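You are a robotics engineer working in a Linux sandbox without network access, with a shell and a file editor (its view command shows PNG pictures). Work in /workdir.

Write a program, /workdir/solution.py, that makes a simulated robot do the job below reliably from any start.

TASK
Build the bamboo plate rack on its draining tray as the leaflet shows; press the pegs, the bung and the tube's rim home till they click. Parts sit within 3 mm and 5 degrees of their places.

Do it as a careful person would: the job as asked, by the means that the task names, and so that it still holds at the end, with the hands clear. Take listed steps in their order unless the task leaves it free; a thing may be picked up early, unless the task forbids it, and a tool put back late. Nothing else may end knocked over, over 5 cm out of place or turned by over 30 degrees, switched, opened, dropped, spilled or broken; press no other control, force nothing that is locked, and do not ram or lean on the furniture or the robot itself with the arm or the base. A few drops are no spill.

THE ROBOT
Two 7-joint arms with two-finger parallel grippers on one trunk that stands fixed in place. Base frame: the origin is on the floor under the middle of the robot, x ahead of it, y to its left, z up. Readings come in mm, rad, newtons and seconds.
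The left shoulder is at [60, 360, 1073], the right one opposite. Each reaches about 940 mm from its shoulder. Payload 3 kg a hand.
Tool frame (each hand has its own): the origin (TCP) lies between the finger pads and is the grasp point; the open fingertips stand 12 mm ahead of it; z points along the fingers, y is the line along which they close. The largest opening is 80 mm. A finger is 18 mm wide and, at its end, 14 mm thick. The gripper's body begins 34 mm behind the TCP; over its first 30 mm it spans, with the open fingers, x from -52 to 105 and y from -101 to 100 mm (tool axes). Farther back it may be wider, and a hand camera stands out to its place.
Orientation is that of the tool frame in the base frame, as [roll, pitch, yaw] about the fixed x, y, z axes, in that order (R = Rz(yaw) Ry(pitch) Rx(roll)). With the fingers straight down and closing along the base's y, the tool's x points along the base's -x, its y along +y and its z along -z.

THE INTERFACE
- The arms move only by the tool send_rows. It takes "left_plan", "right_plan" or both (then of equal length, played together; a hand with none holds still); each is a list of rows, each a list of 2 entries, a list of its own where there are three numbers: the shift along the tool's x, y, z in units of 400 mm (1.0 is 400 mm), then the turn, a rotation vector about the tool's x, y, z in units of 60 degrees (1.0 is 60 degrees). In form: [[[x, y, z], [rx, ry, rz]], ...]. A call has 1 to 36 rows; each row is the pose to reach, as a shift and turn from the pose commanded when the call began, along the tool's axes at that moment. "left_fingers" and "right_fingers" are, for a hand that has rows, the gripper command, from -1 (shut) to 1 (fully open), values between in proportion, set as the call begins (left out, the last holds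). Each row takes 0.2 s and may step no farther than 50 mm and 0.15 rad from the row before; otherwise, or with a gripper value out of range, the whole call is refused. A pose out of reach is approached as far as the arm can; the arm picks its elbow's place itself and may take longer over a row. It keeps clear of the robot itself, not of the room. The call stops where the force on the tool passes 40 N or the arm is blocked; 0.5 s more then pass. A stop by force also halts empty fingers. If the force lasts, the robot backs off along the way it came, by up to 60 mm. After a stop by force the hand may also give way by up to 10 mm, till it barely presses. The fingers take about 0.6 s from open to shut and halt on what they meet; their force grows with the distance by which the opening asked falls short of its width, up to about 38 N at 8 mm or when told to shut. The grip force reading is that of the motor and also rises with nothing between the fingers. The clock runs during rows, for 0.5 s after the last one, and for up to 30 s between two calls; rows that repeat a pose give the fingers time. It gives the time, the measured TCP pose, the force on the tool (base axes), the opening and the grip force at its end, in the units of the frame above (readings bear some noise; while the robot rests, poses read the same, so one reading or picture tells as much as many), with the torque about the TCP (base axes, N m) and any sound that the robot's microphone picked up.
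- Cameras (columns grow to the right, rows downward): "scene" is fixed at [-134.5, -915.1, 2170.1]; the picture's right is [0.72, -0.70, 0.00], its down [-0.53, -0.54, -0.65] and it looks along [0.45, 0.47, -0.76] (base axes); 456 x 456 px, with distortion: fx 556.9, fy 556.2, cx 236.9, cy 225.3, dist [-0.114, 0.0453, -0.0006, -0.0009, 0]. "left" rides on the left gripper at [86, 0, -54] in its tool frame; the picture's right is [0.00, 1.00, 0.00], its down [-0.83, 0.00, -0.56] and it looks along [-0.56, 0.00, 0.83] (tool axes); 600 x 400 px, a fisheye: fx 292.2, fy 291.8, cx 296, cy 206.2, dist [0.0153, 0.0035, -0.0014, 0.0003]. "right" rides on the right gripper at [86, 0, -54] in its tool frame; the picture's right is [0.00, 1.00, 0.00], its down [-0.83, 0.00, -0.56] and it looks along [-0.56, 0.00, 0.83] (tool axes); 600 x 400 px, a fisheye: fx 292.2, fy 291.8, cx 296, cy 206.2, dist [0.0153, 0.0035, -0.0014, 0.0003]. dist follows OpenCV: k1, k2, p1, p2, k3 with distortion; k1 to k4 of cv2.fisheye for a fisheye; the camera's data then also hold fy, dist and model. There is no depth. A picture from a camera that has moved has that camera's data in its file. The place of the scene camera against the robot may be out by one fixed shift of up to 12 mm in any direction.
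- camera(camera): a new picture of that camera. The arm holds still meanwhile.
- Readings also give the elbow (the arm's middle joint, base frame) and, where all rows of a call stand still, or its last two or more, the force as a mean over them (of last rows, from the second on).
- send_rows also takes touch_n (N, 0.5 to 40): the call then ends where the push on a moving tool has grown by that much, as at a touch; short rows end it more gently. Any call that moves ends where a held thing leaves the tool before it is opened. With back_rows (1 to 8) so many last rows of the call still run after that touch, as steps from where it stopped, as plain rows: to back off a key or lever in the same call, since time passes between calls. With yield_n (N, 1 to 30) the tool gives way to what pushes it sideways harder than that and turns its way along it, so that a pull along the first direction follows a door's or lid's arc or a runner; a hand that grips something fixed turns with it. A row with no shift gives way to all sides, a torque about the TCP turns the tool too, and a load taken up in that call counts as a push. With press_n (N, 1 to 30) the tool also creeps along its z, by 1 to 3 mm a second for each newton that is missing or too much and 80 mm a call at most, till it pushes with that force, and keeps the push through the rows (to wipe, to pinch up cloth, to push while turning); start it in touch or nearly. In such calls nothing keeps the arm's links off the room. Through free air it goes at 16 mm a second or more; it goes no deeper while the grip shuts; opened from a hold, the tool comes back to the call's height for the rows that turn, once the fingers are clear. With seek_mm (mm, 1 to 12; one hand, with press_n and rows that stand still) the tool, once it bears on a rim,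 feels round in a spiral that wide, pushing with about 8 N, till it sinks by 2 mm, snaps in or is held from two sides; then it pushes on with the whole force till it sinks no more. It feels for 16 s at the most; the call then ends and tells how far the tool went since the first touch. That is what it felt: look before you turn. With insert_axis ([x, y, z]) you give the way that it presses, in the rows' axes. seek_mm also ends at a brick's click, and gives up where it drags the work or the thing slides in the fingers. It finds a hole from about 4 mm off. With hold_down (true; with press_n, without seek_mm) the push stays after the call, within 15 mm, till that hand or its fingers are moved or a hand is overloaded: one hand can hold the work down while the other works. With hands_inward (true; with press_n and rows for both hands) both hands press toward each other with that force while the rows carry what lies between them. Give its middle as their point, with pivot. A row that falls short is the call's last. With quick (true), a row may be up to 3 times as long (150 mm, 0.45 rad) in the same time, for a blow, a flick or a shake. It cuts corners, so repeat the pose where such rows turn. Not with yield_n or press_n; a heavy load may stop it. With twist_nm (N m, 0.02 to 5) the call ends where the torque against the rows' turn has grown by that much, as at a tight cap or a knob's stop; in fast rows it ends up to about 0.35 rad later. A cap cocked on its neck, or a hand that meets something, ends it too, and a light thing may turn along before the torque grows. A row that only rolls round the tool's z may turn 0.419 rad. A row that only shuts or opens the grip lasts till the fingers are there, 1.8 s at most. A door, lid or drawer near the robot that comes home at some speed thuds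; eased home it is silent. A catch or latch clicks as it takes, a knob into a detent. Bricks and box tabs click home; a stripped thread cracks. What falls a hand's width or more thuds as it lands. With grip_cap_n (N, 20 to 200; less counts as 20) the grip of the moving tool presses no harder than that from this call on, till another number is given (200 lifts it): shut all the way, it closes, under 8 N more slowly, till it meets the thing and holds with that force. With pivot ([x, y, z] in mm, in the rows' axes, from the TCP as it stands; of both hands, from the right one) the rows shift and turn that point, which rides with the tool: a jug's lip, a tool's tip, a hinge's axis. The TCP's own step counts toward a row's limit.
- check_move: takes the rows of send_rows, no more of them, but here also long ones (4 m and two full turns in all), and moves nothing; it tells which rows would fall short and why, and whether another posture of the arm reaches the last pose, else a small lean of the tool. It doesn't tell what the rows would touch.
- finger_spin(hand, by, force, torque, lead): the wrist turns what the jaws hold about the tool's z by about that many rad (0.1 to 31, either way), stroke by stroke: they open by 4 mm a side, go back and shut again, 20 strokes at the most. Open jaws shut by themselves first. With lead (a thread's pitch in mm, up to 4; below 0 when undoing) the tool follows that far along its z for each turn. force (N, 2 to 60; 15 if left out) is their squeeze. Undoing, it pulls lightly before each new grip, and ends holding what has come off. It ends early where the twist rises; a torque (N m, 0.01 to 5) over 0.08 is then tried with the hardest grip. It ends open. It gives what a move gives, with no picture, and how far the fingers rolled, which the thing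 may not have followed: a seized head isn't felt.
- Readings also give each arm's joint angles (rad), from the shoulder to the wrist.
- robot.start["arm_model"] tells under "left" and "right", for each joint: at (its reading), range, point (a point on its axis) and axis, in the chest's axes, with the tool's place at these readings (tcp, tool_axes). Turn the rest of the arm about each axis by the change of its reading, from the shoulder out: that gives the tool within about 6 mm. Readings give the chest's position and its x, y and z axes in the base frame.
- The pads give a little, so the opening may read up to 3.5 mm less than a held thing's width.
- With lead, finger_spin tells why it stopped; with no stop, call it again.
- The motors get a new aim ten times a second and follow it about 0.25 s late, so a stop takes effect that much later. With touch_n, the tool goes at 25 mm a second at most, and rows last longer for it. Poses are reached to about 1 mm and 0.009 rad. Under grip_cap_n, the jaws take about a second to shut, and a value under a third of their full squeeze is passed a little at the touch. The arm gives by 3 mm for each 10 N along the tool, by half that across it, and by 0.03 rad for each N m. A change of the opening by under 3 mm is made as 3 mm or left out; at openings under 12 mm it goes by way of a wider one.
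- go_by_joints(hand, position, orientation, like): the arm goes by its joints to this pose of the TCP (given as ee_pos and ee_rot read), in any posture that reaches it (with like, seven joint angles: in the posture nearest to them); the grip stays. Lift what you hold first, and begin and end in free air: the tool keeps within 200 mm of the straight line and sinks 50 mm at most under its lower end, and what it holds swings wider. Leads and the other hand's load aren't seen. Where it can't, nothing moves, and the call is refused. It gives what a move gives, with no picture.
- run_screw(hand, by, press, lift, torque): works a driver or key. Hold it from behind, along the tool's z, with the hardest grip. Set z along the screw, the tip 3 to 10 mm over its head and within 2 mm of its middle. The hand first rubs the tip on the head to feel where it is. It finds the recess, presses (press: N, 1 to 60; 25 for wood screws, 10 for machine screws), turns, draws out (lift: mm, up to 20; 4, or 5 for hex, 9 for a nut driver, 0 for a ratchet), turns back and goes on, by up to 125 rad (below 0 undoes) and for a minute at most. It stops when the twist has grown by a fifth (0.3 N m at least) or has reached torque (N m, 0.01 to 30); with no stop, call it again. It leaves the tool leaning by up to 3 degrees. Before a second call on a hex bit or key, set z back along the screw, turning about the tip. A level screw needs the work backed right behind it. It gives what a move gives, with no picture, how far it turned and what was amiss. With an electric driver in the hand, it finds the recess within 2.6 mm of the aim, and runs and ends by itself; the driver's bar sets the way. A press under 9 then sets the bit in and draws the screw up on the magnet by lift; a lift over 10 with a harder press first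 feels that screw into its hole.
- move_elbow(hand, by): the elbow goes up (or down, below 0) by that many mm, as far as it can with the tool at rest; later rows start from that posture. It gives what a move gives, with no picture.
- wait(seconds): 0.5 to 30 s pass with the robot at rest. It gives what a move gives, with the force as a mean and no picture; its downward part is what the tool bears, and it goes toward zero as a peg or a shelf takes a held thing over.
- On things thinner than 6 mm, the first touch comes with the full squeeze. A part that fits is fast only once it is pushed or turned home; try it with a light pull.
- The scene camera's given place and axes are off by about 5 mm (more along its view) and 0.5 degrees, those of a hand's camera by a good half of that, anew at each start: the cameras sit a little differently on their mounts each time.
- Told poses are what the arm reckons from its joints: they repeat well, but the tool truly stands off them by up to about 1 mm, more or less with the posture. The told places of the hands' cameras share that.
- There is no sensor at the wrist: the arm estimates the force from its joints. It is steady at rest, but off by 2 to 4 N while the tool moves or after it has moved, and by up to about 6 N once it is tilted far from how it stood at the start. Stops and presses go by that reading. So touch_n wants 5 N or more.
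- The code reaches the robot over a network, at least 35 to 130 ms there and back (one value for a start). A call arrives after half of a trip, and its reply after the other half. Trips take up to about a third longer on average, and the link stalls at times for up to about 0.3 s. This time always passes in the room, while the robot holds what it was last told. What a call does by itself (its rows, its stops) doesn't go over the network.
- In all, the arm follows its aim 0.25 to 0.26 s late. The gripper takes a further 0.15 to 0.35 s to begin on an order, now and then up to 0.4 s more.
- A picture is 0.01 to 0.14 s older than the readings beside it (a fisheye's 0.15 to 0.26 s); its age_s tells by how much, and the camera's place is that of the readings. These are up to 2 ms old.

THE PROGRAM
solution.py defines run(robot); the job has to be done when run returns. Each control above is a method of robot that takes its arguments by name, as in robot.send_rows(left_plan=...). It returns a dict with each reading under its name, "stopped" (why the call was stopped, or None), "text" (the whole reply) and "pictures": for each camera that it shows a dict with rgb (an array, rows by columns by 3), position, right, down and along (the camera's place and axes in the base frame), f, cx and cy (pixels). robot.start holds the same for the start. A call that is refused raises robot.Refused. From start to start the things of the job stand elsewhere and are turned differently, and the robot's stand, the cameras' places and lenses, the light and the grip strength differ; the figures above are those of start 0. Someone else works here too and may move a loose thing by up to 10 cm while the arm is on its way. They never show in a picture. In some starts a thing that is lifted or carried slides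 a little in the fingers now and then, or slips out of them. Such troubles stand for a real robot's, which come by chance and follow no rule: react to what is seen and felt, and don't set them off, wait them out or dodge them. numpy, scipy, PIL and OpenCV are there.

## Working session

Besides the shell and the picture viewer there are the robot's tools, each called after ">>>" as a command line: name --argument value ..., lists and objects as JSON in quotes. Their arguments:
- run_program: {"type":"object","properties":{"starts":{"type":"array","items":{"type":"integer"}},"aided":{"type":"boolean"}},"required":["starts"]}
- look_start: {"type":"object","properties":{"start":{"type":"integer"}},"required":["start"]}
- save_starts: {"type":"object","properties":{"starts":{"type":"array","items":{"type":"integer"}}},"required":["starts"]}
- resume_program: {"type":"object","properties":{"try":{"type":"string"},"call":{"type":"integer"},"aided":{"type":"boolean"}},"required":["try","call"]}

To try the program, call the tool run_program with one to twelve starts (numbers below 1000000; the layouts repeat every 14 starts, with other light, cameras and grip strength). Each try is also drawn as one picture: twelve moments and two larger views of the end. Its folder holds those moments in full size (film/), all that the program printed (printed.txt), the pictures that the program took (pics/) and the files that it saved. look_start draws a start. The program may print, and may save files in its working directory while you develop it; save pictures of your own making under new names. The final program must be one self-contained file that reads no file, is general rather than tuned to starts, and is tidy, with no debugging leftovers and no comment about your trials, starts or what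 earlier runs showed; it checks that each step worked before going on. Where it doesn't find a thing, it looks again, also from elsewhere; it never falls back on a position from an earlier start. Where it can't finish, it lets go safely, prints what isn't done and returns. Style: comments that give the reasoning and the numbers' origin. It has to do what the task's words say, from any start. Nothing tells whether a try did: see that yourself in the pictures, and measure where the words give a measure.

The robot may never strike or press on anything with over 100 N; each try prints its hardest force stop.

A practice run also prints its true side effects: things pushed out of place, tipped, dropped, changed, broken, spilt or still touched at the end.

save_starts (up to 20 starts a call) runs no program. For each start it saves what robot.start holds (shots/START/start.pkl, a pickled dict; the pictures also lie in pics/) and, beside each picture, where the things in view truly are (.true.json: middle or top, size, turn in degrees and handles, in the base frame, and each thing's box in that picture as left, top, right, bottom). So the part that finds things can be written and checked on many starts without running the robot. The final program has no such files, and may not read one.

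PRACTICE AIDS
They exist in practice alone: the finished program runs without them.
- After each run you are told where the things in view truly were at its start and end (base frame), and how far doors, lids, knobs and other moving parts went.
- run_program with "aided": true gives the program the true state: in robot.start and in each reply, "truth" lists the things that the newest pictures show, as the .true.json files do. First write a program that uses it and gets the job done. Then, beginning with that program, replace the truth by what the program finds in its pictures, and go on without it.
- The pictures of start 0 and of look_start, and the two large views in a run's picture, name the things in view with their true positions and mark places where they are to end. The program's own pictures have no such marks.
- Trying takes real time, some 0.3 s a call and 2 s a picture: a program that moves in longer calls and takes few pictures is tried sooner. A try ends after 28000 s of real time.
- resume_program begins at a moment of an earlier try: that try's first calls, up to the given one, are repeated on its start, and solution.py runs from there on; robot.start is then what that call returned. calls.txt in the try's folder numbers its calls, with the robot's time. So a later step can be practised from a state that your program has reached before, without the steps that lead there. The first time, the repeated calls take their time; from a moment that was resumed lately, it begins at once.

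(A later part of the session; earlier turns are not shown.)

View /workdir/tmp/end066.png

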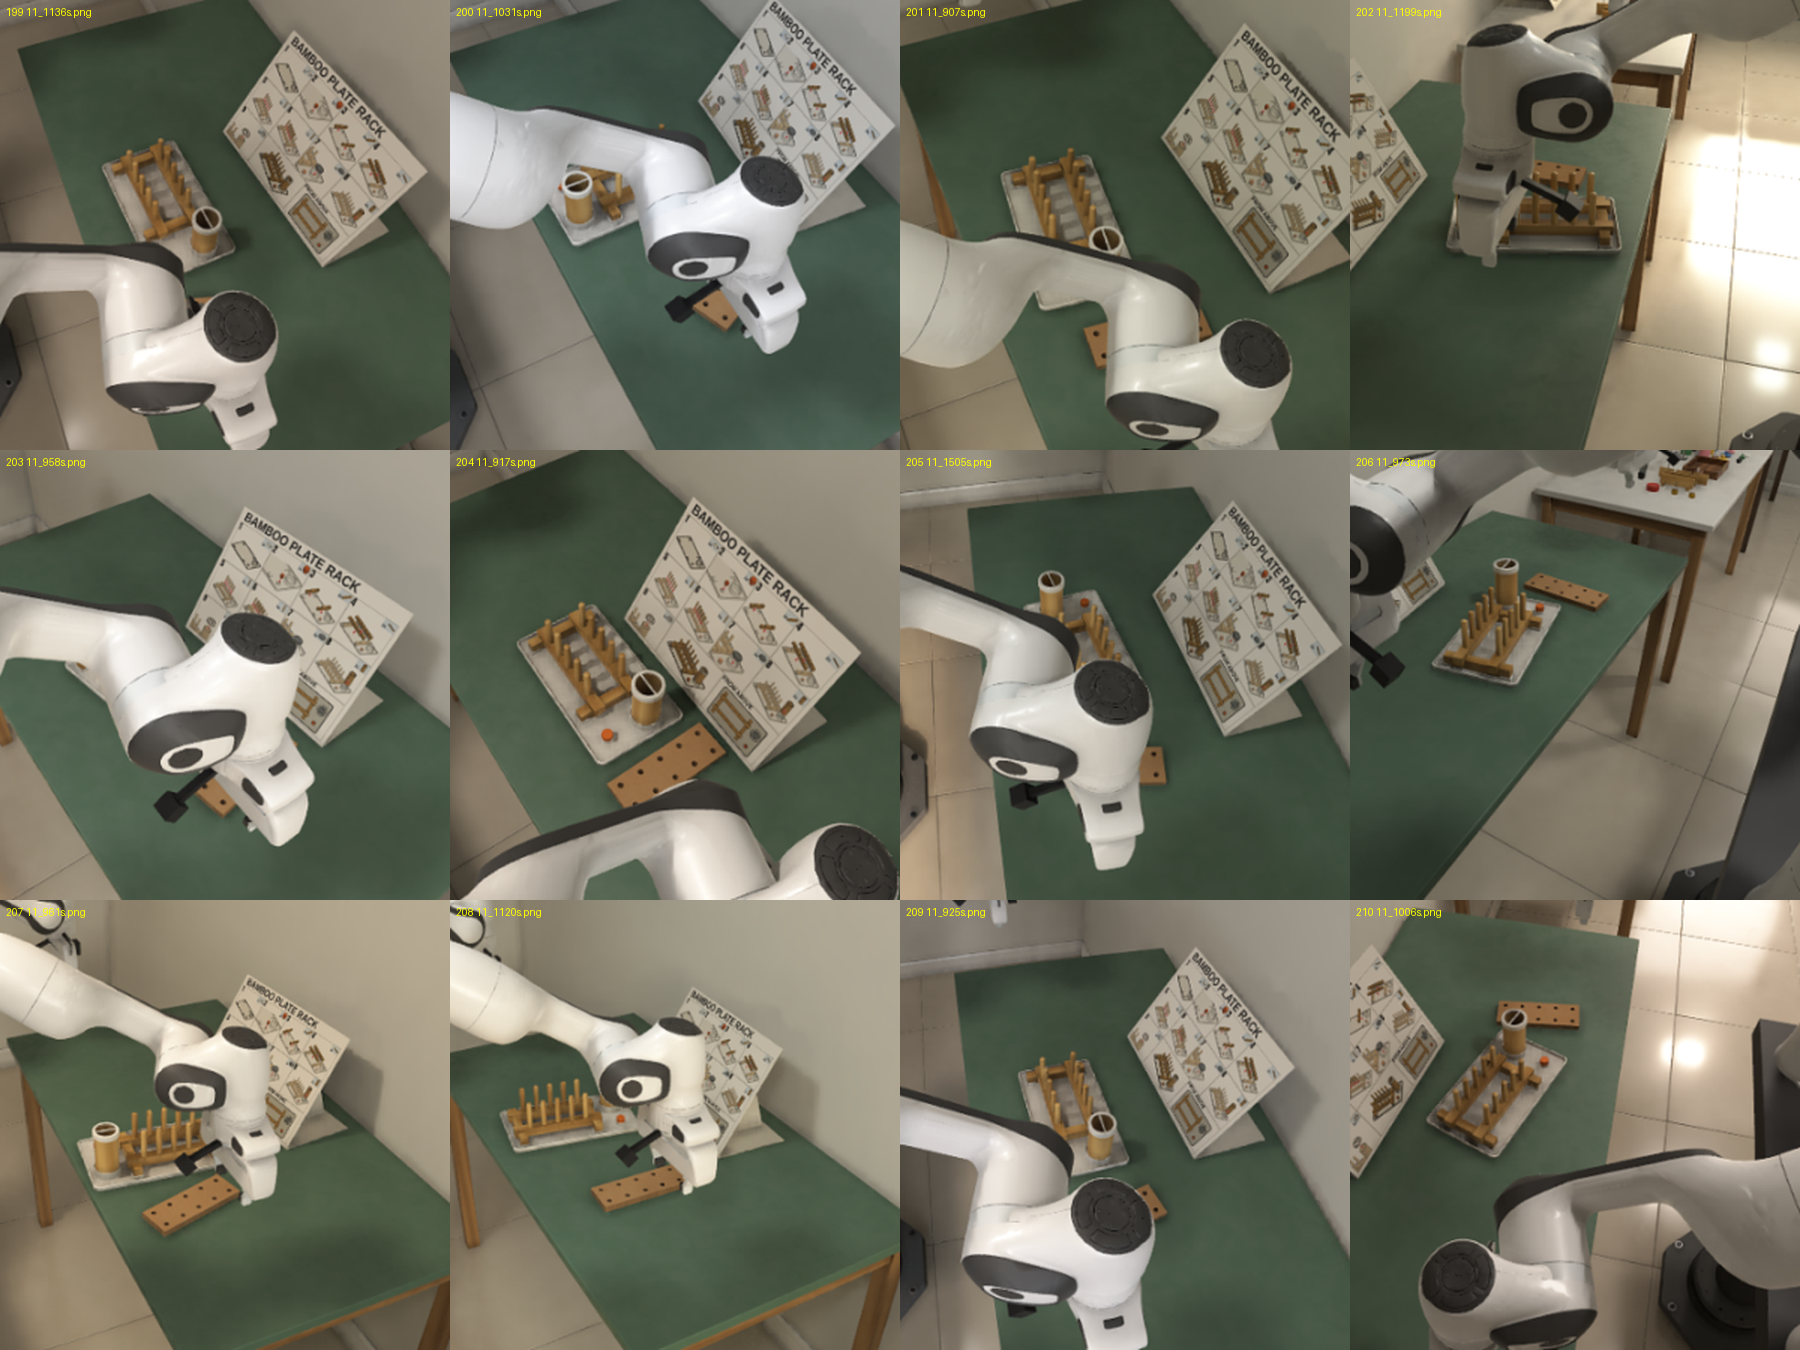

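```bash
cd /workdir && python3 - <<'E'
from PIL import Image, ImageDraw
import glob
W=Image.new('RGB',(1920,400))
for k,s in enumerate([202,203,208]):
    im=Image.open(f'runs/066_start{s}/film.png').convert('RGB').crop((640,600,1280,1000))
    ImageDraw.Draw(im).text((6,6),f'{s}',fill=(255,255,0))
    W.paste(im,(k*640,0))
W.save('tmp/end3.png')
for s in range(199,211):
    ps=sorted(glob.glob(f'runs/066_start{s}/pics/*.png'),key=lambda p:int(p.split('/')[-1].split('_')[0]))
    print(s,len(ps),[p.split('/')[-1][:-4] for p in ps if 'scene' in p])
    n=len(ps); cols=10; rows=(n+cols-1)//cols
    W=Image.new('RGB',(cols*200,rows*133))
    for k,p in enumerate(ps):
        im=Image.open(p).convert('RGB').resize((200,133),Image.LANCZOS)
        ImageDraw.Draw(im).text((20,2),p.split('/')[-1][:5],fill=(255,255,0))
        W.paste(im,((k%cols)*200,(k//cols)*133))
    W.save(f'tmp/cs{s}.png')
E
```

```text
199 89 ['000_scene']
200 78 ['000_scene']
201 73 ['000_scene']
202 93 ['000_scene']
203 75 ['000_scene']
204 75 ['000_scene']
205 120 ['000_scene']
206 80 ['000_scene']
207 81 ['000_scene']
208 82 ['000_scene']
209 73 ['000_scene']
210 79 ['000_scene']
```

View /workdir/tmp/end3.png

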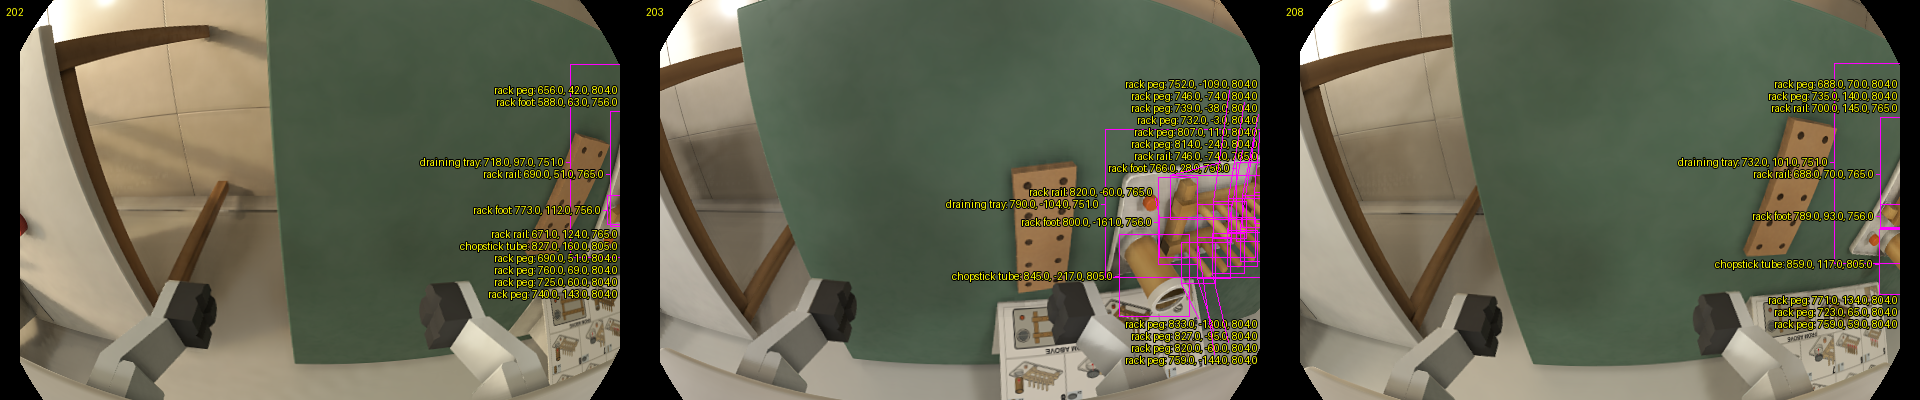

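View /workdir/tmp/cs199.png

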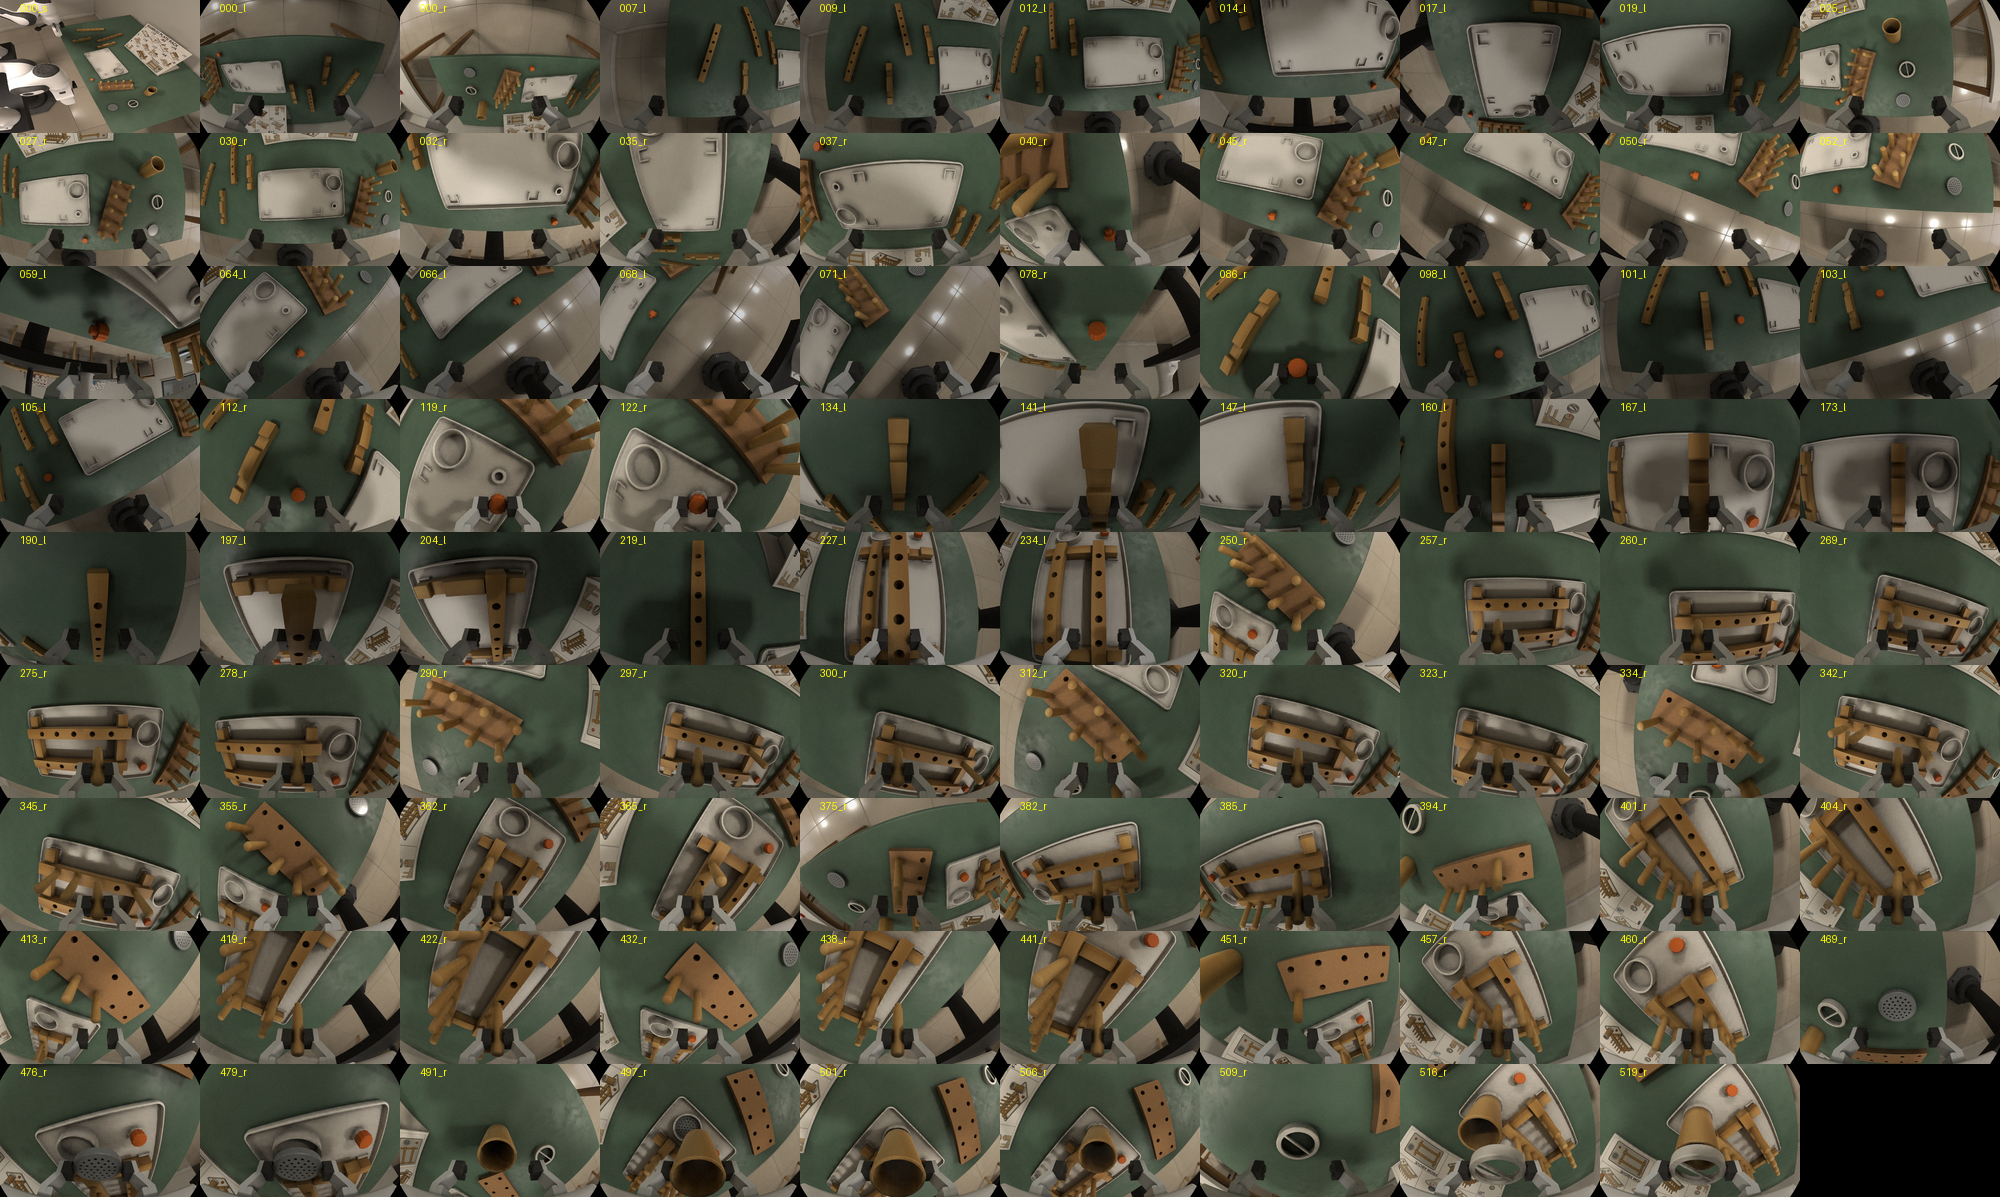

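View /workdir/tmp/cs202.png

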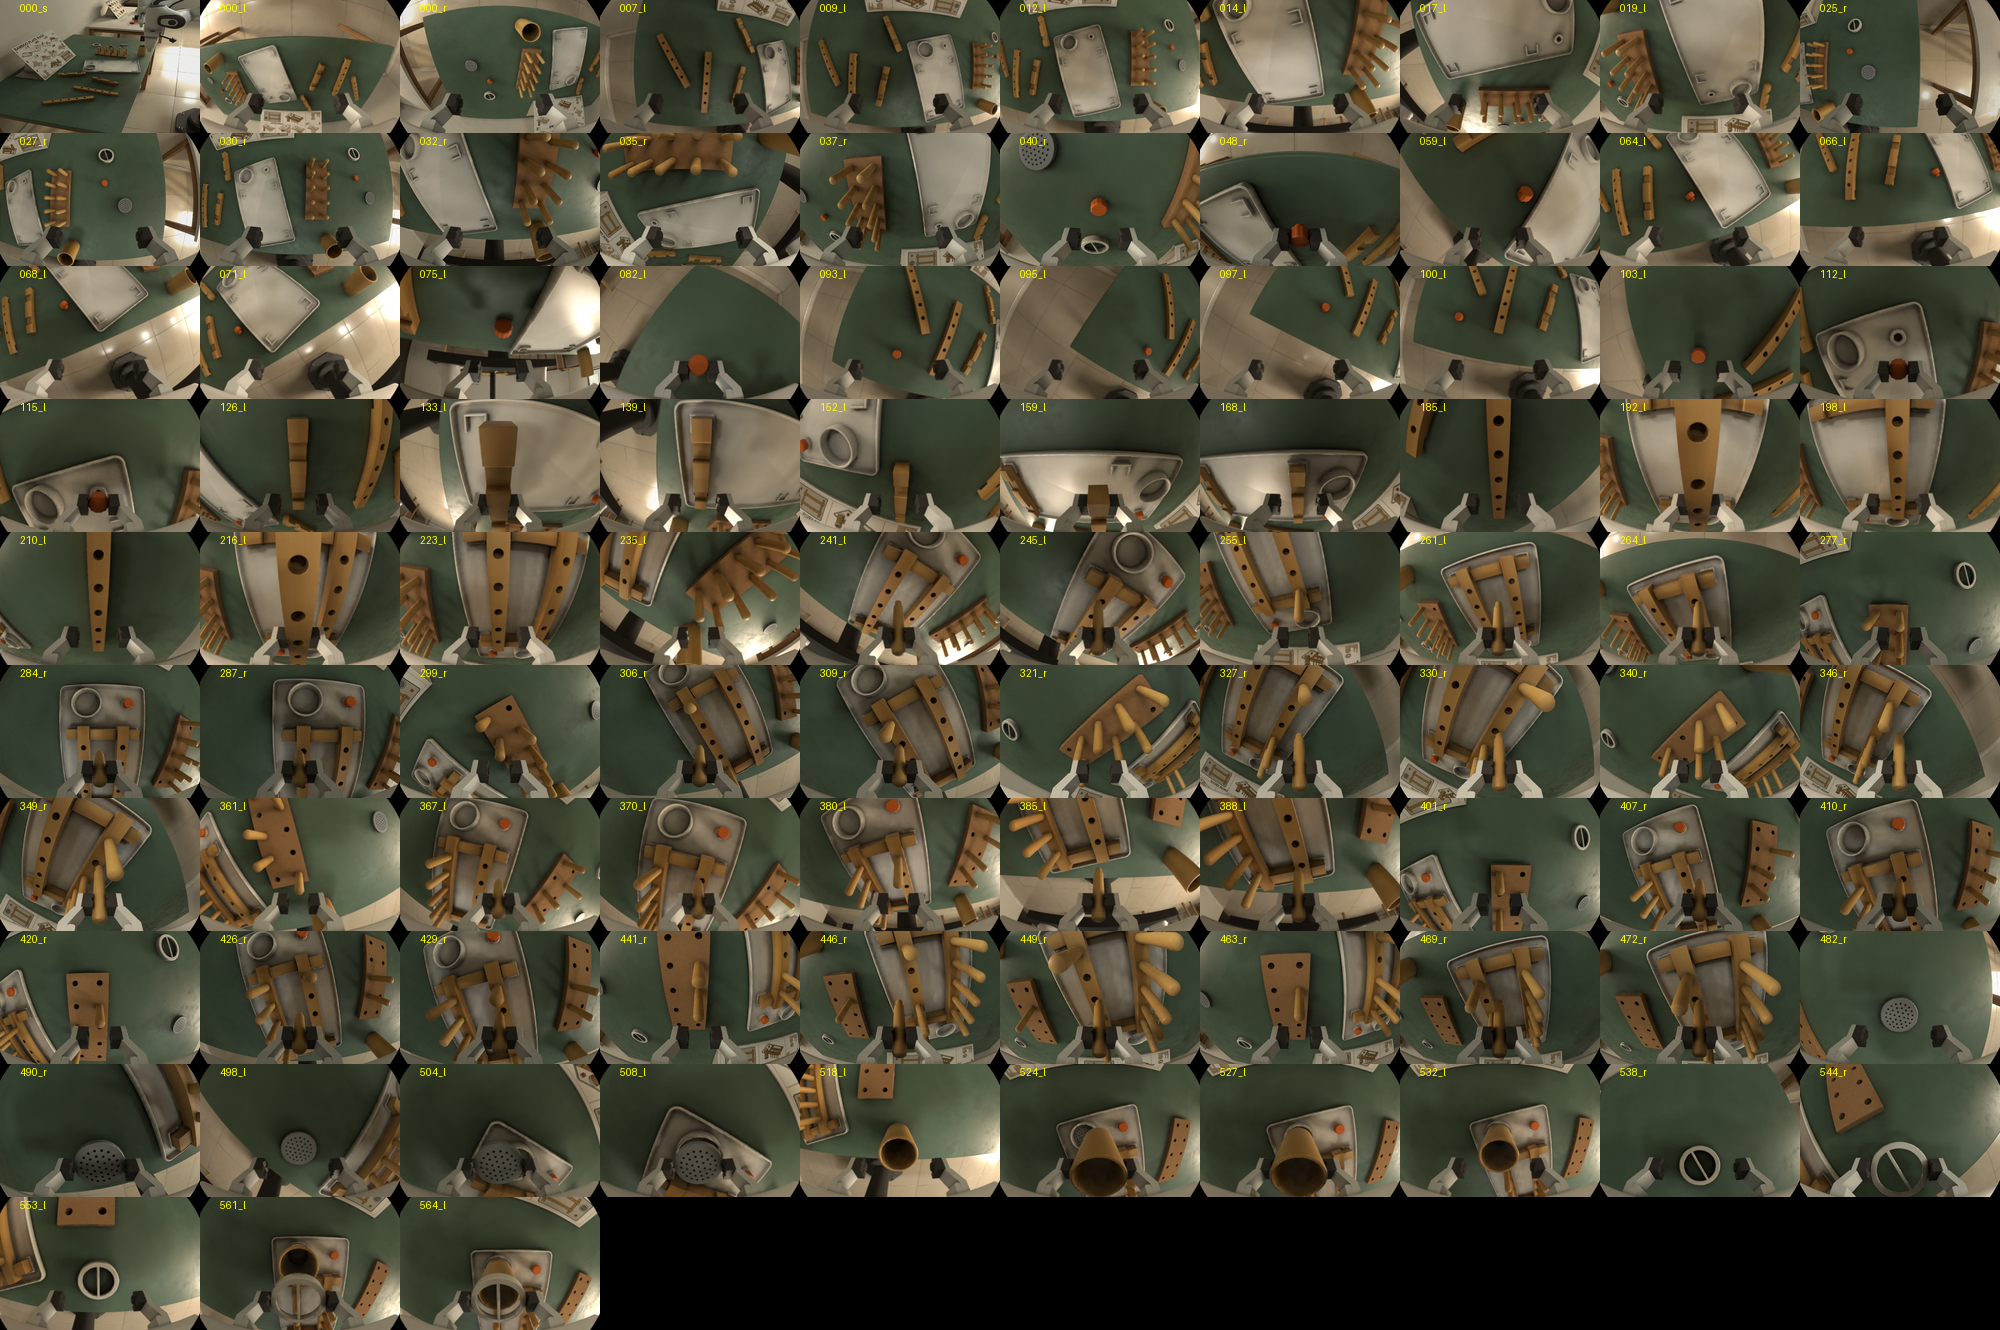

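View /workdir/tmp/cs205.png

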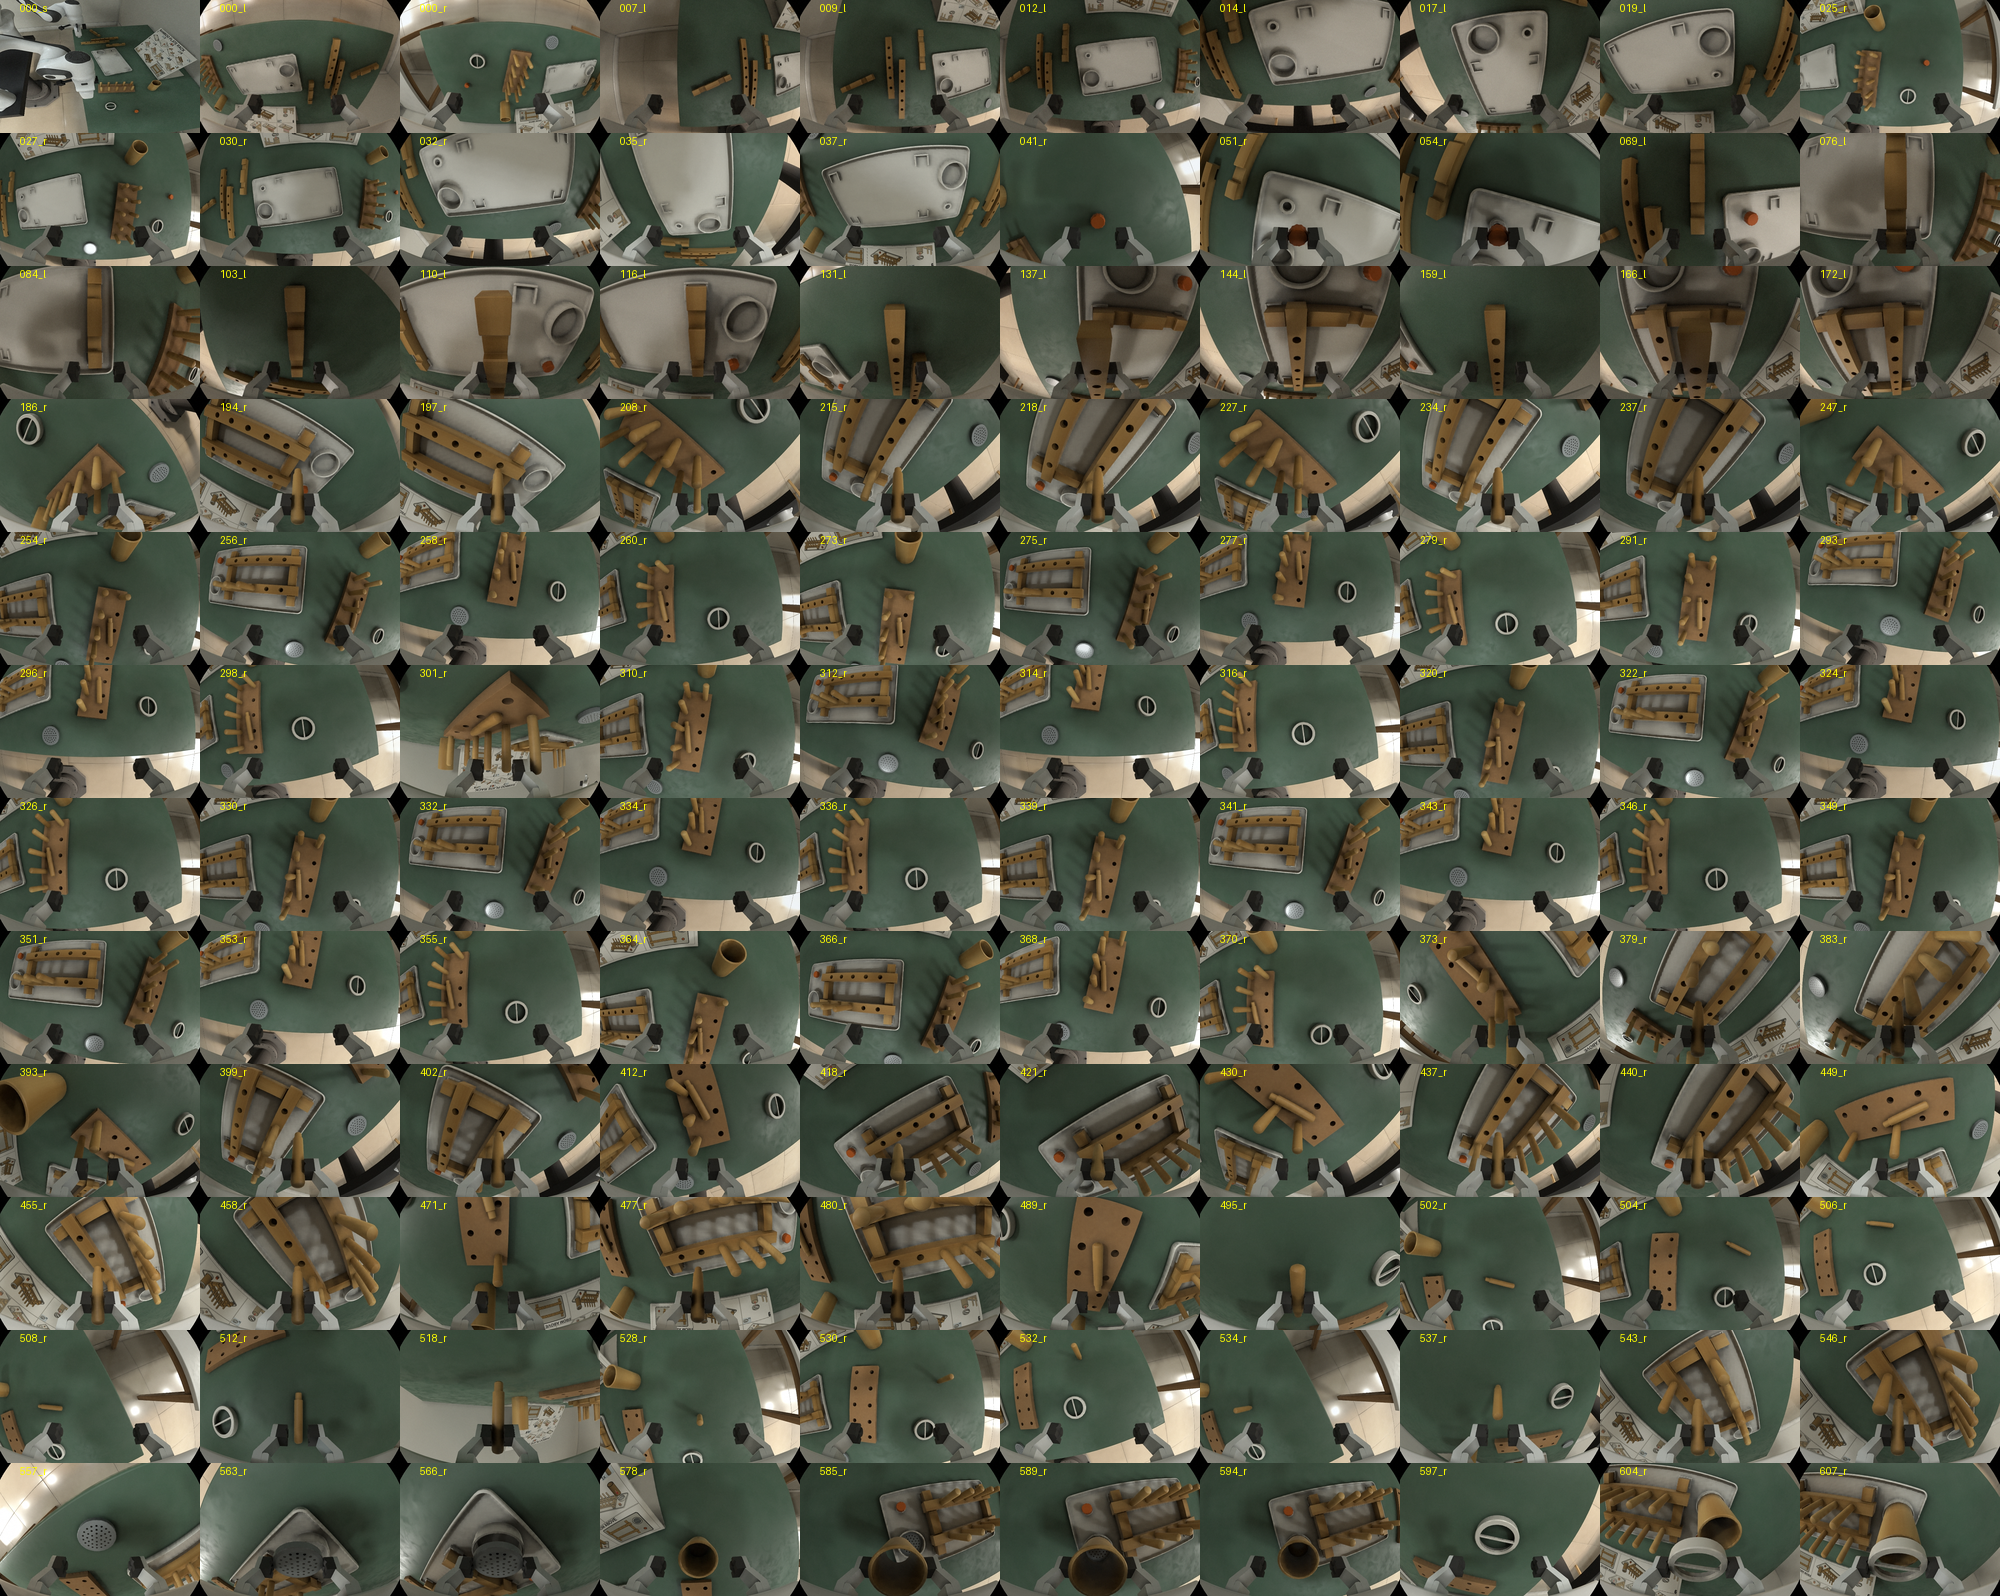

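```bash
cd /workdir && python3 - <<'E'
from PIL import Image, ImageDraw
import glob
items=[(199,'027_right'),(199,'040_right'),(199,'045_right'),(202,'040_right'),(202,'048_right'),(202,'059_left'),(205,'247_right'),(205,'254_right'),(205,'301_right')]
W=Image.new('RGB',(1800,1200))
for k,(s,n) in enumerate(items):
    im=Image.open(f'runs/066_start{s}/pics/{n}.png').convert('RGB')
    ImageDraw.Draw(im).text((60,6),f'{s} {n}',fill=(255,255,0))
    W.paste(im,((k%3)*600,(k//3)*400))
W.save('tmp/upsets.png')
E
sed -n 28,48p runs/066_start199/calls.txt; echo; sed -n 28,56p runs/066_start202/calls.txt; echo; sed -n 222,262p runs/066_start205/calls.txt
```

```text
28 60.8 s send_rows
29 60.9 s camera
30 92.8 s send_rows
31 92.9 s camera
32 94.4 s send_rows
33 99.7 s send_rows
34 101.7 s send_rows
35 101.8 s camera
36 104.1 s send_rows
37 104.2 s camera
38 106.2 s send_rows
39 106.4 s camera
40 108.6 s send_rows
41 108.7 s camera
42 122.0 s send_rows
43 125.7 s send_rows
44 130.7 s send_rows
45 133.7 s send_rows
46 133.8 s camera
47 135.3 s send_rows
48 140.4 s send_rows

28 60.5 s send_rows
29 60.6 s camera
30 92.3 s send_rows
31 92.5 s camera
32 93.6 s send_rows
33 96.0 s send_rows
34 98.0 s send_rows
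35 103.5 s send_rows
36 108.3 s send_rows
37 108.5 s camera
38 111.9 s send_rows
39 113.9 s send_rows
40 115.4 s send_rows
41 120.3 s send_rows
42 122.2 s send_rows
43 127.3 s send_rows
44 130.0 s send_rows
45 130.1 s camera
46 131.6 s send_rows
47 136.6 s send_rows
48 137.6 s send_rows
49 137.8 s camera
50 140.0 s send_rows
51 140.2 s camera
52 142.4 s send_rows
53 142.6 s camera
54 144.6 s send_rows
55 144.8 s camera
56 153.2 s send_rows

222 553.3 s camera
223 589.0 s send_rows
224 593.6 s send_rows
225 597.2 s send_rows
226 601.8 s send_rows
227 602.6 s send_rows
228 605.8 s send_rows
229 607.2 s send_rows
230 611.9 s send_rows
231 616.5 s send_rows
232 620.1 s send_rows
233 620.2 s camera
234 622.4 s send_rows
235 622.5 s camera
236 624.7 s send_rows
237 624.8 s camera
238 627.1 s send_rows
239 627.2 s camera
240 662.6 s send_rows
241 667.3 s send_rows
242 670.9 s send_rows
243 675.5 s send_rows
244 676.2 s send_rows
245 679.5 s send_rows
246 680.8 s send_rows
247 685.5 s send_rows
248 690.1 s send_rows
249 693.5 s send_rows
250 693.6 s camera
251 695.8 s send_rows
252 695.9 s camera
253 698.1 s send_rows
254 698.2 s camera
255 700.5 s send_rows
256 700.6 s camera
257 719.6 s send_rows
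258 723.2 s send_rows
259 723.2 s camera
260 724.3 s send_rows
261 726.5 s send_rows
262 728.7 s send_rows
```

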